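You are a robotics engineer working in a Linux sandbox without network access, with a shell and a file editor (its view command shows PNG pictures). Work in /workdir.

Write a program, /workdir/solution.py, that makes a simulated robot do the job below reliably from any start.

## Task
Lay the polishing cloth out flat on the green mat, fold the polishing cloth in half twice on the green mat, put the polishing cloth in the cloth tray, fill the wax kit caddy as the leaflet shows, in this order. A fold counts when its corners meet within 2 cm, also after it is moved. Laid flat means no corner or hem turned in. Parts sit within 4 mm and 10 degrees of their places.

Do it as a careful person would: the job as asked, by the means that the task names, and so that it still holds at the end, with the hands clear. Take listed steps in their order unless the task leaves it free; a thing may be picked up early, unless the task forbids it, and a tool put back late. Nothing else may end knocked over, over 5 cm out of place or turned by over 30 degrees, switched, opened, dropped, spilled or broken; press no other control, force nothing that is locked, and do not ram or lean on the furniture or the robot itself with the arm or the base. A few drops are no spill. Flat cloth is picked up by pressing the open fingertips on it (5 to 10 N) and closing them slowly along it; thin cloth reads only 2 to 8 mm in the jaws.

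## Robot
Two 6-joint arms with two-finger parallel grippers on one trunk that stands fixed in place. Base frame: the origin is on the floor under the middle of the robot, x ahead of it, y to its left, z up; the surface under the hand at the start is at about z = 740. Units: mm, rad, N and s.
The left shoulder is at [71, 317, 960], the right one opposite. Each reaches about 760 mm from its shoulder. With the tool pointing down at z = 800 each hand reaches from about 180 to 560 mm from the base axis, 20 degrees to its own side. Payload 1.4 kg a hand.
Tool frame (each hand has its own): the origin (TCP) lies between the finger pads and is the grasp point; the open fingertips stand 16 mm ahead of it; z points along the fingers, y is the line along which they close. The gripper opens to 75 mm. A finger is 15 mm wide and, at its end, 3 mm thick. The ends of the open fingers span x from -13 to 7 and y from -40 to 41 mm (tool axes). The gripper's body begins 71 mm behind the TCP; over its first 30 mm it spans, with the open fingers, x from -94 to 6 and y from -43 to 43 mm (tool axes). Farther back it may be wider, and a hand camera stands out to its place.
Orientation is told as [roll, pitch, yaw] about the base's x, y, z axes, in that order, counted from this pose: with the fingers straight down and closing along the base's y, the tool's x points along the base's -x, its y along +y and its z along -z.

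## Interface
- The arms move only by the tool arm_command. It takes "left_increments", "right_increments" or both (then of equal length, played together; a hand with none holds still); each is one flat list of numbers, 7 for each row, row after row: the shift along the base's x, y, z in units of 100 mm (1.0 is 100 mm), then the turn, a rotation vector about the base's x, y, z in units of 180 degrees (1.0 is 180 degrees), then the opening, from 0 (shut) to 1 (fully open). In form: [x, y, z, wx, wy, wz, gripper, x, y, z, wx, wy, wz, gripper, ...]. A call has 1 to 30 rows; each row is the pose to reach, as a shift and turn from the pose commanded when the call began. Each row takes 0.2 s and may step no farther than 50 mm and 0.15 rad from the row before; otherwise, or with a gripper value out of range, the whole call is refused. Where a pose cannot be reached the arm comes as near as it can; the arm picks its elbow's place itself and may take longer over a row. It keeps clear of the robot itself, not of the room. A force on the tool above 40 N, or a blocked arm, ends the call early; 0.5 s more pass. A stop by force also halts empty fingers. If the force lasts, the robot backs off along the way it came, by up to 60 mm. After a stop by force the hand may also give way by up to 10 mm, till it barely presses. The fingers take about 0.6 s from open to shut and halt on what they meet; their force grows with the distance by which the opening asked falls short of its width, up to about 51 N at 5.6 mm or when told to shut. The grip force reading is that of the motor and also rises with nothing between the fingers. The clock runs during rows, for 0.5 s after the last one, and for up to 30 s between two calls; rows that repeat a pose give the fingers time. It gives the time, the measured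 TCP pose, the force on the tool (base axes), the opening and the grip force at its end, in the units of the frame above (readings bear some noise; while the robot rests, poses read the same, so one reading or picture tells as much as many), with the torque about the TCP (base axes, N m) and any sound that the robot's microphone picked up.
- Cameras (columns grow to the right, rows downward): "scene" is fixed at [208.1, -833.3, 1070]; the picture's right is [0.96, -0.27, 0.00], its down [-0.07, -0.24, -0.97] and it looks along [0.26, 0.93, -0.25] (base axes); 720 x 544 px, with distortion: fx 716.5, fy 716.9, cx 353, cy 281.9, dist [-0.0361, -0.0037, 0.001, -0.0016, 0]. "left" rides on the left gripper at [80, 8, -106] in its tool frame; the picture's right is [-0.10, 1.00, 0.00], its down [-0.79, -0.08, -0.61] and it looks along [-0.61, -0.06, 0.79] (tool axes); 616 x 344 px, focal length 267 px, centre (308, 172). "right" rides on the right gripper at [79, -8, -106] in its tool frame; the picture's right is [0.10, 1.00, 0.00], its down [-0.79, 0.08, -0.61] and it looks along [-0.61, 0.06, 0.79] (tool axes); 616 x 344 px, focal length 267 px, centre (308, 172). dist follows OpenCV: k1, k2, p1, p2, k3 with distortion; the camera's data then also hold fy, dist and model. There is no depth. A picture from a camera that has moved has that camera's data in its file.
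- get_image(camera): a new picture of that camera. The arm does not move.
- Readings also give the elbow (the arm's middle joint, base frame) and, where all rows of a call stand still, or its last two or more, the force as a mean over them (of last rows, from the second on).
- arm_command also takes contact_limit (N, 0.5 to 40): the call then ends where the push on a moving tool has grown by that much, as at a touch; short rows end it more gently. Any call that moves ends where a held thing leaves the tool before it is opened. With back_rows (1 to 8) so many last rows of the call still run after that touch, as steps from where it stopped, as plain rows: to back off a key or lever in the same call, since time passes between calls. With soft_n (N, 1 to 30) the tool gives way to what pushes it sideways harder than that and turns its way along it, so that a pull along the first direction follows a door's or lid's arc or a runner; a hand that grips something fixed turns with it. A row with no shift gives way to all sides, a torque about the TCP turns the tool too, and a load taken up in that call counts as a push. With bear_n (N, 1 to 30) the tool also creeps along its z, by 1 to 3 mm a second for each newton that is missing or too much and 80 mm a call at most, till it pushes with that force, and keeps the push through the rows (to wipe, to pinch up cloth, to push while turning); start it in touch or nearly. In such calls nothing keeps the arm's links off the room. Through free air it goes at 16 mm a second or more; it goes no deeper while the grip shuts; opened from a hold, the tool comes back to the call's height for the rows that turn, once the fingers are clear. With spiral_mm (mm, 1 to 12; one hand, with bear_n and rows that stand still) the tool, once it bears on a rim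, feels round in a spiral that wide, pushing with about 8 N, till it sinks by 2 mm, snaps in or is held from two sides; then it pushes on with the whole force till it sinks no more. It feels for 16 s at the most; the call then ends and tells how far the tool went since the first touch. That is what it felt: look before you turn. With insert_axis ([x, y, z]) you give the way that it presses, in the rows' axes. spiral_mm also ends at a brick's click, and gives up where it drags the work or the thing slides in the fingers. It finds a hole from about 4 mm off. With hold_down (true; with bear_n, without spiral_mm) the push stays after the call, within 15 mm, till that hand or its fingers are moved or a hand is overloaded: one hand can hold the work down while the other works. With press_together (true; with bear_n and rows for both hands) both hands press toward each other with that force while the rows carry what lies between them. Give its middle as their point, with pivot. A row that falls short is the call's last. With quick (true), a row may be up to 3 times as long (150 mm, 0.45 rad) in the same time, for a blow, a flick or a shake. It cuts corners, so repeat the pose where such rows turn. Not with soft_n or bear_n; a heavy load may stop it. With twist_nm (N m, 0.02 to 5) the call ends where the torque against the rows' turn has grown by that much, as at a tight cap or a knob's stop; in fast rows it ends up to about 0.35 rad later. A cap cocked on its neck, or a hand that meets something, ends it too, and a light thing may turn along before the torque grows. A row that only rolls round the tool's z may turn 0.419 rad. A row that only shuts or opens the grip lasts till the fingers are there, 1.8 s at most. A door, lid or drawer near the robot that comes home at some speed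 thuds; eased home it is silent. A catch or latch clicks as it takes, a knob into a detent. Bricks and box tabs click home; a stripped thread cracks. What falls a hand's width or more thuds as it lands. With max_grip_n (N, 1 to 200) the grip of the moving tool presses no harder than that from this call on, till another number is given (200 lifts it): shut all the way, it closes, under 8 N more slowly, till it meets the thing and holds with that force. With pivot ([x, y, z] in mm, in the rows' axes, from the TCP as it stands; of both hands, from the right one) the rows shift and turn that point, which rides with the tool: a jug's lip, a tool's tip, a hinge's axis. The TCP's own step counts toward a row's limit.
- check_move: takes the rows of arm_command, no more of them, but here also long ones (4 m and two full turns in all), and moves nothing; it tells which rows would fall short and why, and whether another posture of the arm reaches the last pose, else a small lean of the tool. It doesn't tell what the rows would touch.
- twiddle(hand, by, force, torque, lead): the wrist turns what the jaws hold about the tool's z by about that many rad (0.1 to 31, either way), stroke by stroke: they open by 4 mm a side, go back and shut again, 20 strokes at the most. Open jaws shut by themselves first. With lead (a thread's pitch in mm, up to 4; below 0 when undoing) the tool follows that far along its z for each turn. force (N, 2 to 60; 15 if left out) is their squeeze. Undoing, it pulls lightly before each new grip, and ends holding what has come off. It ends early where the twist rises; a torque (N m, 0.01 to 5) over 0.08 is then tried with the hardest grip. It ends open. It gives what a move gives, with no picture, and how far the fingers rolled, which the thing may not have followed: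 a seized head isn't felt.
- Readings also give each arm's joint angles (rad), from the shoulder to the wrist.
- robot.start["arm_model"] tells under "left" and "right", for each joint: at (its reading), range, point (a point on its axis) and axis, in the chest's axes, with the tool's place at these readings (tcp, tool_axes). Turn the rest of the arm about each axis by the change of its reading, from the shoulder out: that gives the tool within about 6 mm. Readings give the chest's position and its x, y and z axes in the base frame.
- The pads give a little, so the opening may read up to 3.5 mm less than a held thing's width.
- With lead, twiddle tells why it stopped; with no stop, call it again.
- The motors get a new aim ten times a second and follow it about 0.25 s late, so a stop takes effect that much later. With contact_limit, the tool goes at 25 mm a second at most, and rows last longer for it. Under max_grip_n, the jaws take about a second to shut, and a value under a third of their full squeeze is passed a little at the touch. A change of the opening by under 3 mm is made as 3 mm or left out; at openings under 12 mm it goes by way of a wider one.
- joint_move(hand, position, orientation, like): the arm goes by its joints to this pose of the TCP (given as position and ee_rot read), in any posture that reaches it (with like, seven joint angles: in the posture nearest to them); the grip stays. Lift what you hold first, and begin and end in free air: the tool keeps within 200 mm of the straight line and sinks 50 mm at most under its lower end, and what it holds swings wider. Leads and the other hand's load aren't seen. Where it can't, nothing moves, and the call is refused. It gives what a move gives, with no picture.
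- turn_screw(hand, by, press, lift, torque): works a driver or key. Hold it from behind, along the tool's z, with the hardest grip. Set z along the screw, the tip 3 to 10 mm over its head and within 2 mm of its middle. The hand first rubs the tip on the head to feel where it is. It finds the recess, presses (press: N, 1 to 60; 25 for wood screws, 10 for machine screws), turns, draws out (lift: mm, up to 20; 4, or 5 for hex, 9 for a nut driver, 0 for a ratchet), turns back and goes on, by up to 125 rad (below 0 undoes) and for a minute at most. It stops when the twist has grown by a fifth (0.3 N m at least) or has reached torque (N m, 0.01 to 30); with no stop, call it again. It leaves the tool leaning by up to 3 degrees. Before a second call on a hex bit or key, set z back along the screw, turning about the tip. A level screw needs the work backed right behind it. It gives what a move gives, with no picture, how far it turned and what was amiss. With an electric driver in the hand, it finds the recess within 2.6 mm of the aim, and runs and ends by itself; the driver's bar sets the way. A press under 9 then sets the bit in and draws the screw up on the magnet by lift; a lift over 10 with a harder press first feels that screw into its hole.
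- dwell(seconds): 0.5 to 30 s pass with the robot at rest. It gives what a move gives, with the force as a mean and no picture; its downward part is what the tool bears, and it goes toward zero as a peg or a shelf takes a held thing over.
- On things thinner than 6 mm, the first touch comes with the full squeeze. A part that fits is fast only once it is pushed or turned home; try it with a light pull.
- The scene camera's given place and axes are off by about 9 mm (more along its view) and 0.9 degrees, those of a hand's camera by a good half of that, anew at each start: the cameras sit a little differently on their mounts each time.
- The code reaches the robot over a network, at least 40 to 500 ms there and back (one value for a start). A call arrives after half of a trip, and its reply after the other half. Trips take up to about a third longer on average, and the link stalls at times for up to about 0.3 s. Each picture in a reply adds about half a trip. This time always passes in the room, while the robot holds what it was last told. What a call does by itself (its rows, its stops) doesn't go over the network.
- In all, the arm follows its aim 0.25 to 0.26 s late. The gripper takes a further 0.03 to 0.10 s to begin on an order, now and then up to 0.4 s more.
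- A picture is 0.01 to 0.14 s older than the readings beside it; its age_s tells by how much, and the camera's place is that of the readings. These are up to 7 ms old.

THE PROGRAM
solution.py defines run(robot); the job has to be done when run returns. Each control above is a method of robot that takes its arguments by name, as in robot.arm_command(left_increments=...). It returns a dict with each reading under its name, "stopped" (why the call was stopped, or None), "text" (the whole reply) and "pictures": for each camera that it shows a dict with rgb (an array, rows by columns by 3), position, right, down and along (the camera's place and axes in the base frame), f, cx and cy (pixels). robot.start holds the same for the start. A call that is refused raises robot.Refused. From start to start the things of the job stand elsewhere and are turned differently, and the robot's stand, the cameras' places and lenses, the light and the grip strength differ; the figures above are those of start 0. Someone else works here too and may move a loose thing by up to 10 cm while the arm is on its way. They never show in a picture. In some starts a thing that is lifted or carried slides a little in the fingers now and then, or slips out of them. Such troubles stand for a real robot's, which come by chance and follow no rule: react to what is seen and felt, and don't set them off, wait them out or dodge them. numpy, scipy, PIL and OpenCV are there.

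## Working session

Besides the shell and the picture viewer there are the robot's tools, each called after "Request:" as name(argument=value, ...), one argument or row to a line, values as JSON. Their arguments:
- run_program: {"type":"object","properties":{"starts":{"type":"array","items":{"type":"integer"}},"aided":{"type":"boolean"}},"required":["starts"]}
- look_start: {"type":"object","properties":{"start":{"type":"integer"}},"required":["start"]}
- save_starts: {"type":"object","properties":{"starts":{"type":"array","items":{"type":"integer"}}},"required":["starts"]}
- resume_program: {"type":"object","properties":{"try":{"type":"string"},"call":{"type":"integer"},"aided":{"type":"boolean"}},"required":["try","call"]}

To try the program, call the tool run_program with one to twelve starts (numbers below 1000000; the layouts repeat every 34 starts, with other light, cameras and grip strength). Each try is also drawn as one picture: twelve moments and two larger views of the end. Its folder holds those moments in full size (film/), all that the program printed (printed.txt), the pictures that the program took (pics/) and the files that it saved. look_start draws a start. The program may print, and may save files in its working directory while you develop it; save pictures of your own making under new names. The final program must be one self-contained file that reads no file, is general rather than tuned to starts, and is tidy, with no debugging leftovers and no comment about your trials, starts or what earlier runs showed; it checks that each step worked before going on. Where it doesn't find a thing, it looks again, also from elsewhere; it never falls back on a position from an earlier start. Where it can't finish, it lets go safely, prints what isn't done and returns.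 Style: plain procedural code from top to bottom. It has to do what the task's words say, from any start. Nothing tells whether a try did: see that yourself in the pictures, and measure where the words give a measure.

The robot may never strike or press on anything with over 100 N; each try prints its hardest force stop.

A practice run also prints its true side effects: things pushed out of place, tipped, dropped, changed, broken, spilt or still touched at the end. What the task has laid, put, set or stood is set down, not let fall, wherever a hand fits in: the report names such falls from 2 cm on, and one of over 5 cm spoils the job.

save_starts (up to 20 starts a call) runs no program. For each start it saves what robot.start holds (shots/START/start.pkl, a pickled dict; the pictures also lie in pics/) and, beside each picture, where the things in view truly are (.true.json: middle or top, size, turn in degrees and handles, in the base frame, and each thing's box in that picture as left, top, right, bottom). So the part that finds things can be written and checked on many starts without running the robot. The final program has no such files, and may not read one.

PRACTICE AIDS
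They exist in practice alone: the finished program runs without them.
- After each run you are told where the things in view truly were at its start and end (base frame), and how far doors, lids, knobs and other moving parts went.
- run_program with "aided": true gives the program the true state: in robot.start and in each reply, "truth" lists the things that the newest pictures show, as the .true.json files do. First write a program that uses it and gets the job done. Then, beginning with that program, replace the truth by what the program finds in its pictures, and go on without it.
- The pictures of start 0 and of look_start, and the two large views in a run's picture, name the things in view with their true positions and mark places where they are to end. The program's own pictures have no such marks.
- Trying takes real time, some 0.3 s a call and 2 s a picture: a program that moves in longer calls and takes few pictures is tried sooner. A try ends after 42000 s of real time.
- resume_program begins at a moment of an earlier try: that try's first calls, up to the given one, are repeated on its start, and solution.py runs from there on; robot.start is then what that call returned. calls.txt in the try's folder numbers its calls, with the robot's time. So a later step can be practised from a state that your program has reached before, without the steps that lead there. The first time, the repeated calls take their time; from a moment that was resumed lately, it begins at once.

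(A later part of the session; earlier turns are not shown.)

```bash
cd /workdir; for s in 0 1 2 4; do echo "=== $s"; grep -v BEYOND runs/021_start$s/log.txt | cut -c1-220 | head -90; done
```

```text
=== 0
   0.0     1   picture 1 left
   0.0     2   picture 2 right
   0.0     2 mat [436.  88.] -3.0 share 0.64
   4.0    10   right 14 rows to [ 239.7 -467.4 1052.4] off [-0.6 -1.5  0.8] F [2.7, -2.6, -0.1] w 75.0  
   6.6    15   left 10 rows to [ 204.8  187.  1017.9] off [-0.5 -1.3 -1.6] F [0.7, 1.5, -0.8] w 75.0  
   6.6    17   picture 3 left
   6.6    17     mat points 383 of 390 rms 0.12 surprise 1.3 shift [-1.4  4.7  0.7] turn [-0.4 -3.1 -2.2]
  10.3    24   left 15 rows to [ 384.9  272.8 1046.5] off [-1.7  0.8 -1.8] F [-4.6, 1.1, -3.5] w 75.0  
  10.3    25   picture 4 left
  10.3    25     mat points 356 of 399 rms 0.09 surprise 2.1 shift [  5.  -10.2  -0.7] turn [-0.8 -0.6 -0.5]
  15.2    35   left 21 rows to [408.3  46.4 992.2] off [0.2 3.  2.1] F [-3.7, 3.3, -4.4] w 75.0  
  15.2    37   picture 5 left
  15.2    37     mat points 240 of 255 rms 0.13 surprise 1.2 shift [ 1.2  3.8 -0.4] turn [ 0.  -0.1  0. ]
  18.9    44   left 14 rows to [ 219.5  195.2 1019.8] off [ 0.3 -0.7 -0.7] F [2.0, -2.9, 2.9] w 75.0  
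  18.9    45   picture 6 left
  18.9    45     mat points 243 of 246 rms 0.11 surprise 1.1 shift [ 0.3 -0.6 -0.1] turn [0.2 0.1 0.1]
  18.9    45   fingertips left miss [-0.5  1.2  0.2  0. ]
  22.3    53   left 13 rows to [ 244.2  474.6 1060.7] off [ 0.5 -2.4 -0.9] F [0.2, -1.2, -1.5] w 75.0  
  26.4    61   right 17 rows to [ 261.4   91.5 1048.3] off [-1.3 -0.5  2.9] F [3.2, 4.0, 3.2] w 75.0  
  26.4    63   picture 7 right
  26.4    63     mat points 389 of 395 rms 0.17 surprise 1.8 shift [-8.6  5.9  3.5] turn [ 0.1 -2.6 -2.4]
  28.4    67   right 6 rows to [ 319.7 -104.4 1072.6] off [-0.4  0.6 -1.3] F [6.6, 3.6, 5.4] w 75.0  
  28.4    68   picture 8 right
  28.4    68     mat points 218 of 233 rms 0.12 surprise 2.2 shift [ 4.  -2.8  0.6] turn [-0.1 -0.7 -0.3]
  31.1    73   right 10 rows to [ 295.4   85.5 1011.8] off [-0.1 -0.5  1.9] F [1.6, 1.3, 0.4] w 75.0  
  31.1    74   picture 9 right
  31.1    74     mat points 282 of 299 rms 0.14 surprise 1.9 shift [1.2 2.4 0.7] turn [-0.3  0.1  0.2]
  33.7    79   right 9 rows to [ 312.2  -29.4 1007.1] off [-0.8  0.1 -2.3] F [3.6, 3.7, 2.9] w 75.0  
  33.7    80   picture 10 right
  33.7    80     mat points 256 of 258 rms 0.19 surprise 2.3 shift [-2.1  1.  -0.6] turn [-0.2 -0.   0.1]
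  33.7    80   fingertips right miss [ 2.2  2.8 -0.8  2. ]
  33.7    80 mat [449.8  99.6] -0.33053841437299075
  33.7    81 layout 0 PARAMS [20, 8, 0, 0, ((8, 45, 17, 4.5), (25, 80, 17, 4.5), (8, 80, 10, 0.6)), ((30, 24, 5.0, 0), (42, 10, 8.0, 24)), 80]
  36.9    86   right 12 rows to [ 240.3 -474.7 1061.1] off [ 3.   0.8 -1.8] F [2.3, -0.1, -0.1] w 75.0  
  40.1    93   left 11 rows to [ 457.4   96.3 1010.5] off [-2.7  1.6  1.7] F [-8.6, 0.9, -2.2] w 75.0  
  40.1    94   picture 11 left
  40.1    94     mat points 288 of 296 rms 0.10 surprise 1.0 shift [ 0.3 -0.7  0. ] turn [ 0.   0.2 -0.2]
  41.7    97   left 3 rows to [ 433.1  153.7 1018.4] off [ 1.6 -2.8 -2.4] F [6.5, -0.3, 3.3] w 75.0  
  41.7    98   picture 12 left
  41.7    98     mat points 270 of 291 rms 0.09 surprise 1.4 shift [0.6 0.1 0.1] turn [-0.3 -0.   0. ]
  42.9   100   left 2 rows to [ 436.9  231.1 1018.4] off [ 2.3 -0.8 -3.7] F [5.7, -0.2, 0.7] w 75.0  
  42.9   101   picture 13 left
  42.9   101     mat points 250 of 278 rms 0.09 surprise 1.1 shift [ 0.2  0.4 -0.3] turn [-0.1 -0.   0.1]
  42.9   102 TRUTH survey [[-48, 62, 1], [31, 17, 7], [-127, -74, 1], [-74, 71, 9]] open 0.24 top 83.0 sides [ 91. 182. 155.  29.] diag [157. 118.]
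  42.9   102 SURVEY 0 left 3 [ 0.5 -0.2] [(31, 19, 127, 3.2), (-1, 81, 125, 3.1), (-83, 66, 137, 2.1), (-120, 34, 103, 4.6), (-122, -123, 106, 2.6)]
  42.9   102 ACT take left [-122.2 -123.1]
  49.8   115   left 29 rows to [340.2   3.9 801.5] off [-1.   2.1  0.6] F [-1.4, 3.4, 1.7] w 48.0  
  50.8   120   left 2 rows to [340.2   3.9 775.5] off [-1.2  0.8  2.1] F [2.5, -2.2, 0.0] w 48.0  
  51.6   125   settle [array([-0.2, -0.5,  0.3])]
  52.9   134   left 4 rows to [340.2   4.  761.5] off [-0.5 -0.4  0.6] F [-2.1, 3.5, 9.6] w 48.0  
  52.9   135   picture 14 left
  61.6   219   left 14 rows to [340.2   4.  761.5] off [-2.1  1.7  1. ] F [-0.3, -0.1, 10.9] w 2.6  
  62.8   233   left 3 rows to [340.2   4.  786.5] off [-0.4  2.1 -4.8] F [0.3, 0.5, -3.1] w 2.6  
  62.8   233 PINCHED [('left', 2.6, 0, 242, 0)]
  62.8   233 LAY [array([114.8, 202.5])]
  62.8   233 shifts [0.0, 0.0, 0.0, 0.0, 0.0, 0.0, 0.0]
  69.5   307   left 30 rows to [ 309.2  -92.4 1219. ] off [-2.2  1.9  0.2] F [-4.4, 6.1, -8.8] w 2.6  
  76.2   369   left 30 rows to [565.  301.8 764. ] off [ -4.6 -12.1  24.6] F [-10.4, -1.4, 0.8] w 2.6  
  77.0   379   left 1 rows to [565.  301.8 764. ] off [-2.  -4.6  1.9] F [7.9, -1.1, 0.9] w 2.6  
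  77.0   382 TRUTH held [[-75, -133, 13], [-20, -13, 1], [161, 179, 1], [14, 26, 1]] open 0.35 top 32.0 sides [133. 264. 212. 183.] diag [391.  52.]
  83.4   449   right 28 rows to [334.   20.5 925. ] off [-0.1  1.1  0.9] F [-2.0, -4.4, -0.7] w 75.0  
  83.4   451   picture 15 right
  83.4   451     mat points 268 of 299 rms 0.19 surprise 1.6 shift [-0.7 -1.3  0.2] turn [-0.2 -0.7 -0. ]
  84.8   464   right 3 rows to [338.9 105.9 925. ] off [ 1.6 -0.1  3.8] F [-0.2, -1.3, -0.1] w 75.0  
  84.8   465   picture 16 right
  84.8   465     mat points 271 of 294 rms 0.16 surprise 1.3 shift [ 0.3 -0.1 -0.7] turn [ 0.1 -0.1 -0.1]
  84.8   469 TRUTH survey [[-75, -133, 13], [-20, -13, 1], [161, 179, 1], [14, 26, 1]] open 0.35 top 33.0 sides [133. 264. 212. 183.] diag [391.  52.]
  84.8   469 SURVEY 1 right 2 [ -81.6 -104.5] [(-73, -134, 63, 6.9), (33, -49, 136, 2.0), (-99, -30, 133, 5.1)]
  84.8   469 TAIL [380, 311, 259]
  86.7   481   left 3 rows to [564.5 301.5 764. ] off [-1.6 -3.4  0.7] F [-5.0, -0.3, 0.3] w 39.6  
  88.0   486   left 4 rows to [564.4 301.5 839. ] off [-2.  -1.5 -8.3] F [1.0, -0.5, -0.3] w 39.6  
  94.4   501   right 29 rows to [ 240.3 -474.6 1060.2] off [-0.2  0.6  0.4] F [4.0, -1.2, 4.1] w 75.0  
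  94.4   502 ACT take left [ -72.7 -133.9]
  99.8   515   left 23 rows to [379.4  -4.1 801.5] off [-3.3 -0.6 -6.1] F [3.9, -4.2, -0.4] w 47.6  
 100.8   518   left 2 rows to [379.4  -4.1 775.5] off [-0.9 -3.4  3.9] F [-0.2, -0.6, 1.6] w 47.6  
 101.6   520   settle [array([-2.5,  0.2, -2.9])]
 102.5   524   settle [array([-0.3,  0.1, -2. ])]
 103.9   533   left 4 rows to [379.4  -4.1 761.5] off [-1.4 -1.3 -1.5] F [1.8, -1.2, 9.9] w 47.6  
 103.9   534   picture 17 left
 118.0   635   left 14 rows to [379.4  -4.  761.5] off [-2.2 -2.5 -1.5] F [-0.4, 0.3, 8.8] w 2.8  
 119.2   646   left 3 rows to [379.4  -4.  786.5] off [-2.9  2.  -5.3] F [0.4, 0.5, -2.7] w 2.8  
 119.2   646 PINCHED [('left', 2.8, 0, 261, 0)]
 119.2   646 LAY [array([115.3, 202.8])]
 119.2   646 shifts [0.0, 0.0, 0.0, 0.0, 0.0, 0.0, 0.0]
 125.9   702   left 30 rows to [ 309.2  -92.4 1219. ] off [  9.5   9.  -34.2] F [-0.2, 0.4, -0.7] w 2.8  
 126.8   712   left 2 rows to [ 309.2  -92.4 1219. ] off [ 0.6  0.2 -0.3] F [-2.9, 4.7, -8.6] w 2.8  
 133.8   781   left 30 rows to [565.  301.8 764. ] off [-3.8 -8.9 24.5] F [-13.1, -1.5, -0.3] w 2.6  
 134.5   789   left 1 rows to [565.  301.8 764. ] off [-0.1 -2.1  5.4] F [-4.8, -0.7, 2.8] w 2.6  
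 134.5   791 TRUTH held [[130, 223, 23], [-13, -81, 1], [-156, -120, 4], [16, -3, 4]] open 0.33 top 33.0 sides [337. 148. 208. 254.] diag [447.  83.]
 141.1   846   right 29 rows to [334.5  20.2 925. ] off [1.3 1.1 3.1] F [-1.1, -3.3, -1.0] w 75.0  
=== 1
   0.0     1   picture 1 left
   0.0     3   picture 2 right
   0.0     3 mat [ 476. -200.] 3.0 share 0.62
   5.1    12   right 15 rows to [ 330.5 -264.5 1041.6] off [-0.8  0.6 -0.9] F [2.5, 1.8, 3.2] w 75.1  
   5.1    14   picture 3 right
   5.1    14     mat points 244 of 259 rms 0.13 surprise 2.4 shift [-29.2 -20.9   5.9] turn [ 4.3 -4.2  2. ]
   7.9    19   right 6 rows to [ 470.6 -369.3 1039.9] off [-1.4  0.9  1.8] F [-5.1, 1.1, -2.9] w 75.1  
   7.9    21   picture 4 right
   7.9    21     mat points 362 of 380 rms 0.30 surprise 1.8 shift [ 1.6  1.4 -2.3] turn [-0.2 -0.4 -0.2]
  13.9    32   right 22 rows to [ 435.2 -136.7  964.9] off [-2.  -0.4 -0.6] F [2.7, 0.2, 3.3] w 75.1  
  13.9    34   picture 5 right
  13.9    34     mat points 249 of 269 rms 0.10 surprise 2.2 shift [ 3.8 12.   0.2] turn [ 0.5 -0.  -0.1]
  17.3    40   right 9 rows to [ 302.5 -366.   999.7] off [ 3.8 -0.2 -0.4] F [3.9, -1.2, 2.1] w 75.1  
  17.3    42   picture 6 right
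  17.3    42     mat points 385 of 405 rms 0.24 surprise 2.1 shift [-2.4  0.3  0.6] turn [ 0.2 -0.2  0.1]
  17.3    42   fingertips right miss [ 2.2 -2.2  1.5 -2. ]
  22.1    51   left 16 rows to [ 280.3 -115.3 1066.6] off [1.5 1.  2.6] F [1.9, -1.1, 1.2] w 75.1  
  22.1    54   picture 7 left
  22.1    54     mat points 336 of 404 rms 0.11 surprise 0.9 shift [-1.9 -0.1  6.4] turn [ 0.1 -0.3  1.5]
  24.8    58   left 4 rows to [351.  -12.7 983.2] off [ 1.5  1.4 -2.4] F [7.5, -3.7, 2.0] w 75.1  
  24.8    59   picture 8 left
  24.8    59     mat points 340 of 377 rms 0.12 surprise 3.0 shift [3.  7.5 0.9] turn [-0.5 -0.3  0.2]
  27.8    65   left 6 rows to [ 438.4 -189.1 1023.5] off [2.6 0.9 5.5] F [6.1, -5.2, 3.4] w 75.1  
  27.8    67   picture 9 left
  27.8    67     mat points 190 of 223 rms 0.14 surprise 2.0 shift [ 1.8 -2.8  5.2] turn [-0.3 -0.1 -0. ]
  31.3    73   left 9 rows to [305.  -53.  979.1] off [-0.   1.6 -3.5] F [-1.2, 0.4, 0.6] w 75.1  
  31.3    75   picture 10 left
  31.3    75     mat points 290 of 313 rms 0.12 surprise 0.9 shift [ 0.1  0.7 -0.2] turn [ 0.1 -0.   0.1]
  31.3    75   fingertips left miss [-0.2  3.8 -2.8  3.2]
  31.3    75 mat [ 501.1 -197. ] 0.30276134260741266
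  31.3    75 layout 1 PARAMS [33, 23, 0, 1, ((25, 55, 17, 4.5), (55, 85, 17, 4.5), (8, 85, 10, 0.6)), ((30, 24, 5.0, 0), (42, 10, 8.0, 24)), 80]
  36.0    83   left 15 rows to [ 242.9  471.2 1058.1] off [0.6 0.3 0.2] F [3.5, 1.2, 3.1] w 75.1  
  41.0    94   right 18 rows to [ 515.1 -167.8 1048.7] off [1.8 0.5 1.9] F [1.4, 0.1, 1.4] w 75.1  
  41.0    95   picture 11 right
  41.0    95     mat points 325 of 338 rms 0.14 surprise 1.1 shift [-0.7  0.3 -0.7] turn [-0.  -0.2  0. ]
  43.5   100   right 3 rows to [ 470.   -84.4 1011.7] off [-0.1  1.9 -2.5] F [3.7, 4.0, 0.7] w 75.1  
  43.5   101   picture 12 right
  43.5   101     mat points 169 of 203 rms 0.11 surprise 0.8 shift [ 0.1 -0.5  0.3] turn [-0.1 -0.1  0. ]
  43.5   103 TRUTH survey [[14, 93, 1], [51, 4, 7], [-127, 40, 1], [-23, 99, 2]] open 0.25 top 76.0 sides [ 97. 182. 120.  37.] diag [151. 121.]
  43.5   103 SURVEY 0 right 2 [ 0.1 -0. ] [(53, 6, 122, 3.1), (60, 81, 124, 4.0), (24, 107, 120, 4.2), (-35, 97, 136, 6.9), (-105, 102, 99, 5.8), (-175, -6, 97, 3.6)]
  43.5   103 ACT take right [-175.1   -5.9]
  49.9   114   right 20 rows to [ 354.2 -194.   801.5] off [-1.1  0.3  0.6] F [0.2, 0.5, 1.2] w 48.1  
  51.1   117   right 2 rows to [ 354.2 -194.   775.5] off [-1.7 -0.1  1.4] F [-1.6, 0.9, 1.6] w 48.1  
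  52.2   121   settle [array([-1.6, -0.4, -1.7])]
  53.5   125   settle [array([-1.4,  0.6, -1. ])]
  55.2   132   right 4 rows to [ 354.2 -194.   761.5] off [0.9 1.2 1. ] F [-0.4, -0.3, 10.2] w 47.7  
  55.2   136   picture 13 right
  60.9   174   right 14 rows to [ 354.2 -194.   761.5] off [ 3.5 10.9  1.1] F [-0.5, 0.4, 11.4] w 4.8  
  62.4   187   right 3 rows to [ 354.2 -194.   786.5] off [-2.6  4.9 -2. ] F [-0.1, 0.5, -3.0] w 3.0  
  62.4   187 PINCHED [('right', 3.0, -29, -11, 0)]
  62.4   187 LAY [array([ 110.2, -195.4])]
  62.4   187 shifts [0.0, 0.0, 0.0, 0.0, 0.0, 0.0, 0.0]
  67.7   232   right 21 rows to [ 361.2    5.5 1219. ] off [-1.6 -0.2 -4.6] F [-4.3, -5.1, -8.6] w 3.0  
  74.8   294   right 30 rows to [ 612.  -391.9  763.9] off [-10.4  10.8   9.4] F [11.5, -0.7, -2.4] w 3.0  
  75.9   306   right 1 rows to [ 612.  -391.9  763.9] off [ 1.  -0.5  2.2] F [-10.3, 1.0, 1.3] w 3.0  
  75.9   310 TRUTH held [[-57, 122, 1], [34, 15, 1], [138, -187, 1], [31, -12, 1]] open 0.35 top 37.0 sides [140. 227. 205. 160.] diag [365.  27.]
  83.1   359   left 28 rows to [ 382.3 -107.2  925.2] off [0.6 2.2 2.1] F [-2.7, 7.9, -0.6] w 75.1  
  83.1   364   picture 14 left
  83.1   364     mat points 260 of 266 rms 0.10 surprise 1.3 shift [ 0.5 -0.4 -1.2] turn [-0.3  0.2 -0.2]
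  91.1   425   left 30 rows to [ 438.3 -140.2  948.7] off [-7.4 -0.8 -9.3] F [7.0, -6.8, -0.5] w 75.1  
  92.1   434   left 1 rows to [ 438.3 -140.2  948.7] off [ 0.9 -0.5 -4.9] F [-2.7, 2.0, -3.3] w 75.1  
  92.1   438   picture 15 left
  92.1   438     mat points 237 of 238 rms 0.11 surprise 0.8 shift [ 0.1 -0.5  0.3] turn [-0.1 -0.1 -0. ]
  92.1   444 TRUTH survey [[-57, 122, 1], [34, 15, 1], [138, -187, 1], [31, -12, 1]] open 0.35 top 37.0 sides [140. 227. 205. 160.] diag [365.  27.]
  92.1   444 SURVEY 1 left 2 [-83.1 113.9] [(48, 101, 122, 1.2), (-57, 121, 91, 1.0), (-82, 15, 127, 1.5)]
  92.1   444 TAIL [358, 303, 285]
  95.5   460   right 3 rows to [ 612.  -391.6  763.9] off [ 4.7 -0.2  2.6] F [-0.7, 0.4, 0.8] w 40.0  
  97.2   472   right 4 rows to [ 611.9 -391.6  838.9] off [ -3.3   0.5 -11. ] F [8.3, -0.3, -0.5] w 40.0  
 102.0   486   left 19 rows to [ 243.5  471.2 1057.3] off [ 1.6 -1.2 -0.3] F [1.0, 1.0, 1.3] w 75.1  
 102.0   486 ACT take right [-56.6 121. ]
 104.8   499   right 9 rows to [ 459.  -101.9  801.5] off [-4.5 -3.2 -8. ] F [0.3, 0.1, -2.0] w 48.1  
 106.2   503   right 2 rows to [ 459.  -101.9  775.5] off [1.2 1.6 3.2] F [0.4, 0.3, 2.5] w 48.1  
 107.3   506   settle [array([-2.9, -1. , -4. ])]
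 108.4   509   settle [array([-2.7, -0.5, -5.3])]
 110.1   519   right 4 rows to [ 459.  -101.9  761.5] off [-2.5  2.   1.4] F [0.3, -0.2, 9.5] w 48.1  
 110.1   522   picture 16 right
 119.5   603   right 14 rows to [ 458.9 -102.   761.4] off [-0.   3.5  1.7] F [-0.7, -0.9, 9.8] w 2.6  
 121.0   617   right 3 rows to [ 458.9 -101.9  786.4] off [-2.7 -1.2 -6.4] F [1.7, 0.3, -2.3] w 2.2  
 121.0   617 PINCHED [('right', 2.2, 0, 120, 0)]
 121.0   617 LAY [array([ 110.2, -195.7])]
 121.0   617 shifts [0.0, 0.0, 0.0, 0.0, 0.0, 0.0, 0.0]
 128.0   672   right 30 rows to [ 361.2    5.5 1219. ] off [ 12.4 -13.  -30.7] F [1.1, -0.3, -2.2] w 2.6  
 129.3   682   right 2 rows to [ 361.2    5.5 1219. ] off [ 1.3  0.  -4.3] F [-0.8, -0.2, -3.9] w 2.6  
 136.4   751   right 30 rows to [ 612.1 -391.9  764. ] off [-4.1 10.3 27.6] F [-5.5, 1.6, 0.7] w 2.6  
 137.5   762   right 1 rows to [ 612.1 -391.9  764. ] off [0.2 0.7 5.1] F [-0.7, 1.5, 1.3] w 2.6  
 137.5   767 TRUTH held [[127, -215, 13], [-42, 92, 1], [-127, 127, 1], [-5, 23, 10]] open 0.4 top 26.0 sides [351.  92. 161. 272.] diag [426.  79.]
 144.7   827   left 28 rows to [ 382.4 -107.5  925.1] off [-0.1 -0.1  3.5] F [-4.2, 11.5, -1.6] w 75.1  
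 144.7   831   picture 17 left
 144.7   831     mat points 282 of 290 rms 0.12 surprise 1.0 shift [ 0.4 -0.4 -0.3] turn [ 0.1 -0.1 -0. ]
 146.9   847   left 3 rows to [ 393.  -171.2  941.2] off [-1.2  0.3 -8. ] F [2.0, -6.3, 0.1] w 75.1  
=== 2
   0.0     1   picture 1 left
   0.0     2   picture 2 right
   0.0     2 mat [348. 168.] -3.0 share 0.68
   4.2    10   right 15 rows to [ 239.7 -467.4 1052.4] off [-2.4 -0.1  0.3] F [2.4, -0.6, 0.9] w 74.9  
< truncated lines 188-191 >
... rows to [ 269.3  328.7 1038.9] off [ 0.  -0.5 -0.5] F [-3.3, 1.0, -4.4] w 74.9  
  10.2    24   picture 4 left
  10.2    24     mat points 252 of 259 rms 0.11 surprise 2.0 shift [-0.   8.4 -0.9] turn [ 0.1 -0.1  0.1]
  14.3    32   left 16 rows to [240.4  56.  970.2] off [-0.3  1.4  0.7] F [-1.8, 3.5, -1.6] w 74.9  
  14.3    34   picture 5 left
  14.3    34     mat points 226 of 229 rms 0.16 surprise 1.6 shift [-1.1 -2.9 -1.9] turn [ 0.9 -0.1 -0. ]
  16.9    39   left 8 rows to [ 178.9  250.2 1001.9] off [-0.8 -0.7 -0.4] F [2.7, -3.1, 4.3] w 74.9  
  16.9    40   picture 6 left
  16.9    40     mat points 199 of 238 rms 0.12 surprise 1.1 shift [-0.2  0.3 -0.3] turn [-0.1  0.2 -0. ]
  16.9    40   fingertips left miss [ 2.2 -2.8  0.  -3. ]
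  21.3    49   right 17 rows to [ 177.    94.5 1048.8] off [ 0.3 -1.3  2.8] F [-3.9, -9.4, -6.8] w 74.9  
  21.3    51   picture 7 right
  21.3    51     mat points 212 of 225 rms 0.19 surprise 1.6 shift [ -2.8 -14.5   0.3] turn [-1.9  0.9  1.6]
  23.3    55   right 5 rows to [ 260.1   23.2 1050.9] off [ 1.3 -0.2 -3. ] F [0.3, 1.1, 0.2] w 74.9  
  23.3    56   picture 8 right
  23.3    56     mat points 281 of 289 rms 0.26 surprise 1.4 shift [1.  0.8 1.7] turn [ 0.4 -0.1  0. ]
  25.3    60   right 5 rows to [252.2 111.6 970.9] off [ 0.9 -0.9  1.4] F [0.0, -1.2, 0.2] w 74.9  
  25.3    61   picture 9 right
  25.3    61     mat points 233 of 236 rms 0.20 surprise 0.7 shift [ 0.  -0.8 -0.4] turn [-0.1  0.   0.1]
  27.4    64   right 6 rows to [184.5  22.3 998.8] off [-0.5  0.8 -1.8] F [3.2, 4.7, 2.6] w 74.9  
  27.4    66   picture 10 right
  27.4    66     mat points 195 of 205 rms 0.21 surprise 0.8 shift [ 1.1 -0.3  0.2] turn [0. 0. 0.]
  27.4    66   fingertips right miss [4.8 2.  5.2 1.2]
  27.4    66 mat [330.4 151.8] 0.12303234165098897
  27.4    66 layout 2 PARAMS [20, 8, 25, 0, ((50, 65, 17, 4.5), (10, 90, 17, 4.5), (8, 90, 10, 0.6)), ((30, 24, 5.0, 0), (42, 10, 8.0, 24)), 80]
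  31.4    74   right 15 rows to [ 233.3 -460.1 1054.7] off [-0.2 -0.2 -1.5] F [0.1, 1.5, -3.7] w 74.9  
  36.1    83   left 19 rows to [ 275.3   83.3 1041.8] off [ 0.2 -0.8 -0.9] F [-0.7, 4.1, -1.9] w 74.9  
  36.1    85   picture 11 left
  36.1    85     mat points 229 of 239 rms 0.26 surprise 2.3 shift [-0.2 -2.3  0.3] turn [ 0.8 -0.5 -0. ]
  37.9    88   left 3 rows to [ 181.6   88.3 1005.4] off [ 0.2  0.8 -0.5] F [2.4, -2.7, 2.7] w 74.9  
  37.9    89   picture 12 left
  37.9    89     mat points 102 of 105 rms 0.26 surprise 1.5 shift [-1.1  0.  -0.2] turn [ 0.3 -0.2 -0.1]
  37.9    90 TRUTH survey [[53, 80, 1], [118, 13, 17], [-57, -9, 1], [3, 106, 1]] open 0.27 top 76.0 sides [ 95. 177. 130.  56.] diag [141. 149.]
  37.9    90 SURVEY 0 left 2 [0.2 0. ] [(124, 16, 100, 1.6), (81, 115, 126, 2.7), (-1, 104, 137, 7.6), (-85, 61, 131, 2.9), (-75, -70, 113, 1.7)]
  37.9    90 ACT take left [124.1  15.8]
  42.7    98   left 17 rows to [428.7 183.9 801.5] off [ 1.  -1.2  3.1] F [-0.6, 0.1, 0.0] w 47.9  
  43.8   102   left 2 rows to [428.7 183.9 775.5] off [ 0.5 -1.1  3.2] F [-0.1, -0.1, 2.7] w 47.9  
  44.6   107   settle [array([-2.5, -0.5, -2.7])]
  45.4   112   settle [array([-2. ,  0.7, -0.8])]
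  46.9   123   left 4 rows to [428.7 183.9 761.5] off [ 0.2 -1.9  0.6] F [1.5, -0.1, 9.8] w 47.9  
  46.9   125   picture 13 left
  52.1   172   left 14 rows to [428.5 184.  761.5] off [ -7.1 -14.8   3.1] F [1.3, 0.1, 1.4] w 4.6 stopped in row 11 (left hand): the held thing left the tool; the commanded pose is now the measured one 
  52.1   172   TEXT stopped in row 11 (left hand): the held thing left the tool; the commanded pose is now the measured one ['stopped in row 11 (left hand): the held thing left the tool; the commanded pose is now the mea
  54.1   196   left 3 rows to [428.5 184.  761.5] off [ -6.3 -12.6   0.6] F [1.0, -2.7, 10.2] w 3.6  
  55.4   211   left 3 rows to [428.5 184.  786.5] off [-5.  -2.5 -6.5] F [-0.4, -0.2, -2.3] w 3.6  
  55.4   211 PINCHED [('left', 3.6, 0, 327, 0)]
  55.4   211 LAY [array([120.8, 217.1])]
  55.4   211 shifts [0.0, 0.0, 0.0, 0.0, 0.0, 0.0, 0.0]
  60.0   255   left 19 rows to [ 245.4  -53.7 1219. ] off [-1.   3.3 -4. ] F [-1.7, 4.5, -6.5] w 3.6  
  66.9   316   left 30 rows to [450.6 366.8 764. ] off [-3.2 -9.  22.2] F [-8.5, -3.3, 1.6] w 3.6  
  67.8   324   left 1 rows to [450.6 366.8 764. ] off [ 1.3 -1.7  1.6] F [-6.9, -3.0, 2.9] w 3.6  
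  67.8   326 TRUTH held [[64, 83, 1], [136, 234, 22], [65, 15, 1], [-16, -41, 10]] open 0.29 top 51.0 sides [169. 231.  99. 148.] diag [ 68. 314.]
  71.7   358   right 14 rows to [323.5  10.5 977.7] off [ 1.7 -0.3 -2. ] F [-8.9, -4.7, -3.1] w 74.9  
  71.7   360   picture 14 right
  71.7   360     mat points 206 of 213 rms 0.17 surprise 0.8 shift [ 0.2 -0.2  0.5] turn [ 0.2 -0.2 -0. ]
  71.7   364 TRUTH survey [[64, 83, 1], [136, 235, 22], [65, 15, 1], [-16, -41, 8]] open 0.3 top 50.0 sides [169. 232.  99. 148.] diag [ 68. 315.]
  71.7   364 SURVEY 1 right 1 [ -39. -111.] [(-16, -37, 109, 3.2)]
  71.7   364 TAIL [285]
  74.4   381   left 3 rows to [450.5 366.9 764. ] off [ 2.8 -1.9  3.5] F [0.1, 0.3, 0.2] w 39.6  
  75.9   392   left 4 rows to [450.2 366.8 839. ] off [-2.2 -0.6 -4.3] F [0.8, 0.0, -2.5] w 39.6  
  79.4   400   right 14 rows to [ 232.6 -459.8 1054.5] off [ 2.9 -0.4 -4.1] F [3.0, -3.1, 2.2] w 74.9  
  79.4   401 ACT take left [-16.5 -36.5]
  86.4   418   left 30 rows to [336.2 135.1 801.5] off [-1.2  1.5 -2.7] F [5.6, -4.7, -2.1] w 47.9  
  87.5   424   left 2 rows to [336.2 135.1 775.5] off [-0.8  0.3  0.1] F [0.1, 0.1, 2.0] w 47.9  
  88.9   435   left 4 rows to [336.2 135.1 761.5] off [-2.6 -0.   1.1] F [-1.6, 1.3, 12.1] w 47.9  
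  88.9   437   picture 15 left
  97.4   520   left 14 rows to [336.1 135.2 761.4] off [-1.  -0.9  1.3] F [-1.4, 1.5, 11.8] w 2.6  
  98.6   532   left 3 rows to [336.1 135.2 786.4] off [-0.4  0.4 -1.9] F [-0.2, 0.3, -2.6] w 2.6  
  98.6   532 PINCHED [('left', 2.6, 0, 221, 0)]
  98.6   532 LAY [array([121., 217.])]
  98.6   532 shifts [0.0, 0.0, 0.0, 0.0, 0.0, 0.0, 0.0]
 105.4   587   left 30 rows to [ 245.4  -53.7 1219. ] off [ 18.8  37.6 -46.7] F [1.3, 0.1, -0.4] w 2.6  
 106.8   599   left 4 rows to [ 245.4  -53.7 1219. ] off [ 0.4  1.5 -2.8] F [-2.6, 4.4, -7.7] w 2.6  
 113.7   656   left 30 rows to [450.6 366.9 764. ] off [-4.8 -8.6 22. ] F [-6.1, -2.0, 1.0] w 2.6  
 114.5   664   left 1 rows to [450.6 366.9 764. ] off [5.5 0.1 8.1] F [-5.1, -2.3, 3.6] w 2.6  
 114.5   666 TRUTH held [[73, -6, 1], [-97, -81, 3], [-6, -46, 1], [124, 231, -2]] open 0.38 top 41.0 sides [186.  98. 306. 242.] diag [ 89. 382.]
 118.3   694   right 14 rows to [323.5  10.5 977.7] off [ 0.7 -1.2 -1. ] F [-4.7, -3.3, -2.6] w 74.9  
 118.3   697   picture 16 right
 118.3   697     mat points 224 of 251 rms 0.19 surprise 0.4 shift [ 0.3  0.2 -0.2] turn [-0. -0. -0.]
 120.7   716   right 5 rows to [237.6 180.8 945.9] off [ 0.6  1.4 -0.5] F [1.0, 3.1, 0.9] w 74.9  
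 120.7   718   picture 17 right
 120.7   718     mat points 187 of 195 rms 0.18 surprise 1.5 shift [-0.2 -0.5 -0.6] turn [-0.2 -0.1  0.1]
 120.7   722 TRUTH survey [[73, -6, 1], [-97, -81, 3], [-6, -45, 1], [124, 231, -2]] open 0.38 top 41.0 sides [186.  98. 305. 242.] diag [ 88. 382.]
=== 4
   0.0     1   picture 1 left
   0.0     2   picture 2 right
   0.0     2 mat [340. -88.] -3.0 share 0.61
   3.0     8   left 8 rows to [ 239.7  467.4 1052.4] off [-1.   0.7 -2.6] F [3.0, 2.3, 3.2] w 75.0  
   4.5    11   right 4 rows to [ 171.3 -105.  1033.5] off [ 0.8  1.7 -3.4] F [2.2, -0.3, 0.8] w 75.0  
   4.5    12   picture 3 right
   4.5    12     mat points 344 of 354 rms 0.14 surprise 2.1 shift [-52.2  21.9   0.7] turn [-0.3  1.6 -3.8]
   9.0    21   right 17 rows to [ 328.7 -278.4 1046. ] off [-1.   1.3 -2. ] F [0.0, 2.3, -0.2] w 75.0  
   9.0    23   picture 4 right
   9.0    23     mat points 344 of 352 rms 0.20 surprise 2.2 shift [ 8.  -3.5  0.1] turn [-0.1  0.2  0.6]
  13.9    32   right 19 rows to [ 291.5   16.  1014.3] off [ 0.7 -3.4  1.4] F [-3.0, -4.0, -2.1] w 75.0  
  13.9    33   picture 5 right
  13.9    34     mat points 277 of 284 rms 0.11 surprise 1.9 shift [-1.  -3.  -0.4] turn [-0.3  0.2  0. ]
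  18.7    43   right 19 rows to [ 222.2 -218.8 1004.8] off [-1.4 -2.6 -1.4] F [0.4, 2.6, 2.0] w 75.0  
  18.7    45   picture 6 right
  18.7    45     mat points 338 of 363 rms 0.46 surprise 1.1 shift [ 1.  -0.2 -0.4] turn [-0.3  0.2 -0.2]
  18.7    45   fingertips right miss [0.  2.2 1.5 1.5]
  24.1    55   right 20 rows to [ 232.3 -459.1 1053.9] off [-0.7 -3.4 -1.1] F [0.0, 2.0, -2.0] w 75.0  
  28.2    64   left 17 rows to [ 204.5  -83.4 1034.5] off [-0.5  4.9  3.6] F [-0.9, 2.1, -1.7] w 75.0  
  28.2    65   picture 7 left
  28.2    65     mat points 359 of 366 rms 0.15 surprise 2.8 shift [-25.   -6.5   5.4] turn [-2.8 -0.7  2.6]
  30.2    69   left 5 rows to [ 273.4   52.2 1050.1] off [ 2.   2.  -1.8] F [5.9, -2.3, 1.7] w 75.0  
  30.2    71   picture 8 left
  30.2    71     mat points 343 of 363 rms 0.11 surprise 1.7 shift [-0.3  4.   1.6] turn [-0.5 -0.2  0.2]
  33.1    76   left 8 rows to [ 286.6 -118.3  947.2] off [-3.5 -0.4  3.9] F [1.4, -3.0, 0.0] w 75.0  
  33.1    77   picture 9 left
  33.1    77     mat points 257 of 262 rms 0.12 surprise 1.2 shift [1.2 1.1 0.9] turn [-0.   0.1  0.3]
  36.0    83   left 9 rows to [261.3  34.6 974. ] off [-1.2 -0.3 -2.3] F [1.8, -6.6, 3.0] w 75.0  
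  36.0    85   picture 10 left
  36.0    85     mat points 258 of 264 rms 0.13 surprise 1.3 shift [-1.9 -0.   0.9] turn [ 0.   0.1 -0.2]
  36.0    85   fingertips left miss [-3.   0.  -3.5  1.2]
  36.0    85 mat [ 389.5 -103. ] -0.46978420011135985
  36.0    85 layout 4 PARAMS [33, 23, 25, 1, ((8, 45, 17, 4.5), (25, 80, 17, 4.5), (8, 80, 10, 0.6)), ((42, 10, 8.0, 24), (30, 24, 5.0, 0)), 80]
  39.7    91   left 13 rows to [ 239.5  472.6 1060.4] off [0.3 1.4 1. ] F [-0.1, -0.3, -2.9] w 75.0  
  46.1   103   right 27 rows to [ 358.4  -80.2 1049.2] off [-0.8 -0.7  1.6] F [-2.0, -7.3, -3.2] w 75.0  
  46.1   105   picture 11 right
  46.1   105     mat points 246 of 254 rms 0.12 surprise 1.3 shift [-0.6 -0.9 -0.2] turn [-0.1 -0.1 -0. ]
  48.1   108   right 4 rows to [ 224.   -87.2 1013.4] off [-0.1  0.3 -2.4] F [0.3, 5.7, 2.6] w 75.0  
  48.1   109   picture 12 right
  48.1   109     mat points 216 of 219 rms 0.16 surprise 0.7 shift [ 0.2 -0.3  0. ] turn [-0.1  0.1  0. ]
  48.1   111 TRUTH survey [[-30, 17, 1], [35, -50, 8], [-142, -75, 1], [-78, 24, 1]] open 0.24 top 75.0 sides [ 94. 179. 118.  49.] diag [145. 135.]
  48.1   111 SURVEY 0 right 2 [0.4 0.1] [(38, -33, 119, 6.2), (12, 27, 132, 4.0), (-27, 40, 100, 2.3), (-78, 23, 98, 2.0), (-171, -121, 111, 1.8)]
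  48.1   111 ACT take right [-26.8  39.9]
  51.2   116   right 7 rows to [374.6 -90.6 801.5] off [ 1.3  1.3 -1.1] F [-3.6, -3.0, 2.1] w 48.1  
  52.3   123   right 2 rows to [374.6 -90.6 775.5] off [ 0.2  1.8 -0.4] F [-0.5, -0.9, 2.4] w 48.1  
  53.2   130   settle [array([ 0.5, -0.7, -1.5])]
  54.0   136   settle [array([ 0.1, -1. , -0.6])]
  55.5   147   right 4 rows to [374.6 -90.6 761.5] off [1.  2.4 1.1] F [2.1, 1.5, 10.9] w 47.8  
  55.5   149   picture 13 right
  59.4   176   right 14 rows to [374.5 -90.7 761.5] off [-6.6 -2.3  3.5] F [-0.1, 0.3, 2.0] w 18.9 stopped in row 7 (right hand): the held thing left the tool; the commanded pose is now the measured one 
  59.4   176   TEXT stopped in row 7 (right hand): the held thing left the tool; the commanded pose is now the measured one ['stopped in row 7 (right hand): the held thing left the tool; the commanded pose is now the mea
  62.1   205   right 6 rows to [374.5 -90.7 761.5] off [-5.2 -1.8  1.2] F [-0.8, 0.3, 11.0] w 4.1  
  63.4   219   right 3 rows to [374.5 -90.7 786.5] off [-0.4 -0.3 -3.7] F [0.6, 0.6, -3.3] w 3.5  
  63.4   219 PINCHED [('right', 3.5, 0, 113, 0)]
  63.4   219 LAY [array([ 114.5, -202.1])]
  63.4   219 shifts [0.0, 0.0, 0.0, 0.0, 0.0, 0.0, 0.0]
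  70.3   289   right 30 rows to [ 251.8   91.7 1219. ] off [ 23.8 -36.5 -41.3] F [-2.8, -4.3, -7.3] w 3.2  
  72.0   304   right 4 rows to [ 251.8   91.7 1219. ] off [ 1.2 -0.8 -4.4] F [-3.0, -5.0, -8.7] w 3.2  
  78.8   365   right 30 rows to [ 501.7 -306.3  764. ] off [-0.8  9.1 24.4] F [2.1, 1.0, 0.0] w 3.2  
  79.7   374   right 1 rows to [ 501.7 -306.3  764. ] off [ 8.4  1.2 10.2] F [1.1, 1.0, 4.2] w 3.2  
  79.7   378 TRUTH held [[136, -208, 1], [-2, 41, 3], [-67, 104, 9], [71, 18, 23]] open 0.3 top 60.0 sides [285.  91. 163. 236.] diag [372.  79.]
  86.0   449   left 26 rows to [278.4 -24.5 978.6] off [1.8 3.9 2.6] F [-1.4, 8.4, -2.5] w 75.0  
  86.0   453   picture 14 left
  86.0   453     mat points 215 of 229 rms 0.12 surprise 0.9 shift [ 0.  -0.4 -0.3] turn [-0.1  0.2  0.1]
  88.1   473   left 4 rows to [ 319.1 -104.8  932.4] off [-0.1 -0.4  5.1] F [0.7, 4.7, -0.8] w 75.0  
  88.1   476   picture 15 left
  88.1   476     mat points 261 of 276 rms 0.10 surprise 0.7 shift [-0.4  0.2 -0.3] turn [ 0.1 -0.1  0.1]
  88.1   481 TRUTH survey [[136, -208, 1], [-2, 41, 3], [-67, 104, 9], [71, 18, 23]] open 0.3 top 60.0 sides [285.  91. 163. 236.] diag [372.  79.]
  88.1   481 SURVEY 1 left 2 [-83.  105.4] [(-64, 101, 49, 1.4), (-51, -33, 98, 2.5)]
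  88.1   481 TAIL [354, 241]
  90.0   496   right 3 rows to [ 501.8 -306.7  764. ] off [ 3.1 -0.9  2.5] F [-1.8, 0.1, 2.1] w 40.0  
  91.5   509   right 4 rows to [ 501.8 -306.7  839. ] off [-3.5  0.  -4.7] F [0.8, 0.5, -3.4] w 40.0  
  98.0   525   left 29 rows to [ 239.9  472.9 1060.9] off [ 1.8  1.5 -1.8] F [3.5, 1.6, 4.6] w 75.0  
  98.0   525 ACT take right [-63.7 101.1]
 104.0   539   right 25 rows to [338.9 -29.3 801.5] off [ 0.6 -1.9 -3.4] F [5.8, 5.7, -2.2] w 48.1  
 105.1   543   right 2 rows to [339.  -29.3 775.5] off [ 0.8 -0.5  1.2] F [-2.2, -3.4, 0.8] w 48.1  
 106.0   545   settle [array([ 0.9,  0.1, -0.3])]
 107.5   551   right 4 rows to [339.  -29.3 761.5] off [-1.5 -1.9 -1.2] F [-0.4, -0.7, 9.3] w 48.1  
 107.5   553   picture 16 right
 116.1   607   right 14 rows to [338.8 -29.4 761.5] off [-1.   0.1 -0.8] F [-0.2, -1.4, 9.4] w 2.8  
 117.4   617   right 3 rows to [338.8 -29.4 786.5] off [-1.6 -1.4 -4.3] F [1.9, 0.5, -3.5] w 2.8  
 117.4   617 PINCHED [('right', 2.8, 0, 113, 0)]
 117.4   617 LAY [array([ 114.4, -201.7])]
 117.4   617 shifts [0.0, 0.0, 0.0, 0.0, 0.0, 0.0, 0.0]
 124.2   673   right 30 rows to [ 251.8   91.7 1219. ] off [ 10.8 -12.5 -24.2] F [2.9, 2.6, 4.2] w 2.5  
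 125.5   683   right 2 rows to [ 251.8   91.7 1219. ] off [ 3.6  0.9 -6.9] F [4.3, 4.5, 7.0] w 2.5  
 132.4   747   right 30 rows to [ 501.7 -306.3  764. ] off [-2.4  9.4 24.5] F [3.5, 1.0, -0.7] w 2.5  
 133.3   757   right 1 rows to [ 501.7 -306.3  764. ] off [-1.2  3.1  3.2] F [1.1, 0.1, 2.5] w 2.5  
 133.3   760 TRUTH held [[-171, 125, 1], [-92, -82, 1], [122, -213, 33], [30, 110, 1]] open 0.43 top 39.0 sides [222. 253. 337. 202.] diag [448. 227.]
 139.7   813   left 27 rows to [278.3 -24.4 978.7] off [0.8 4.1 1.1] F [-0.6, 1.2, 0.4] w 75.0  
```

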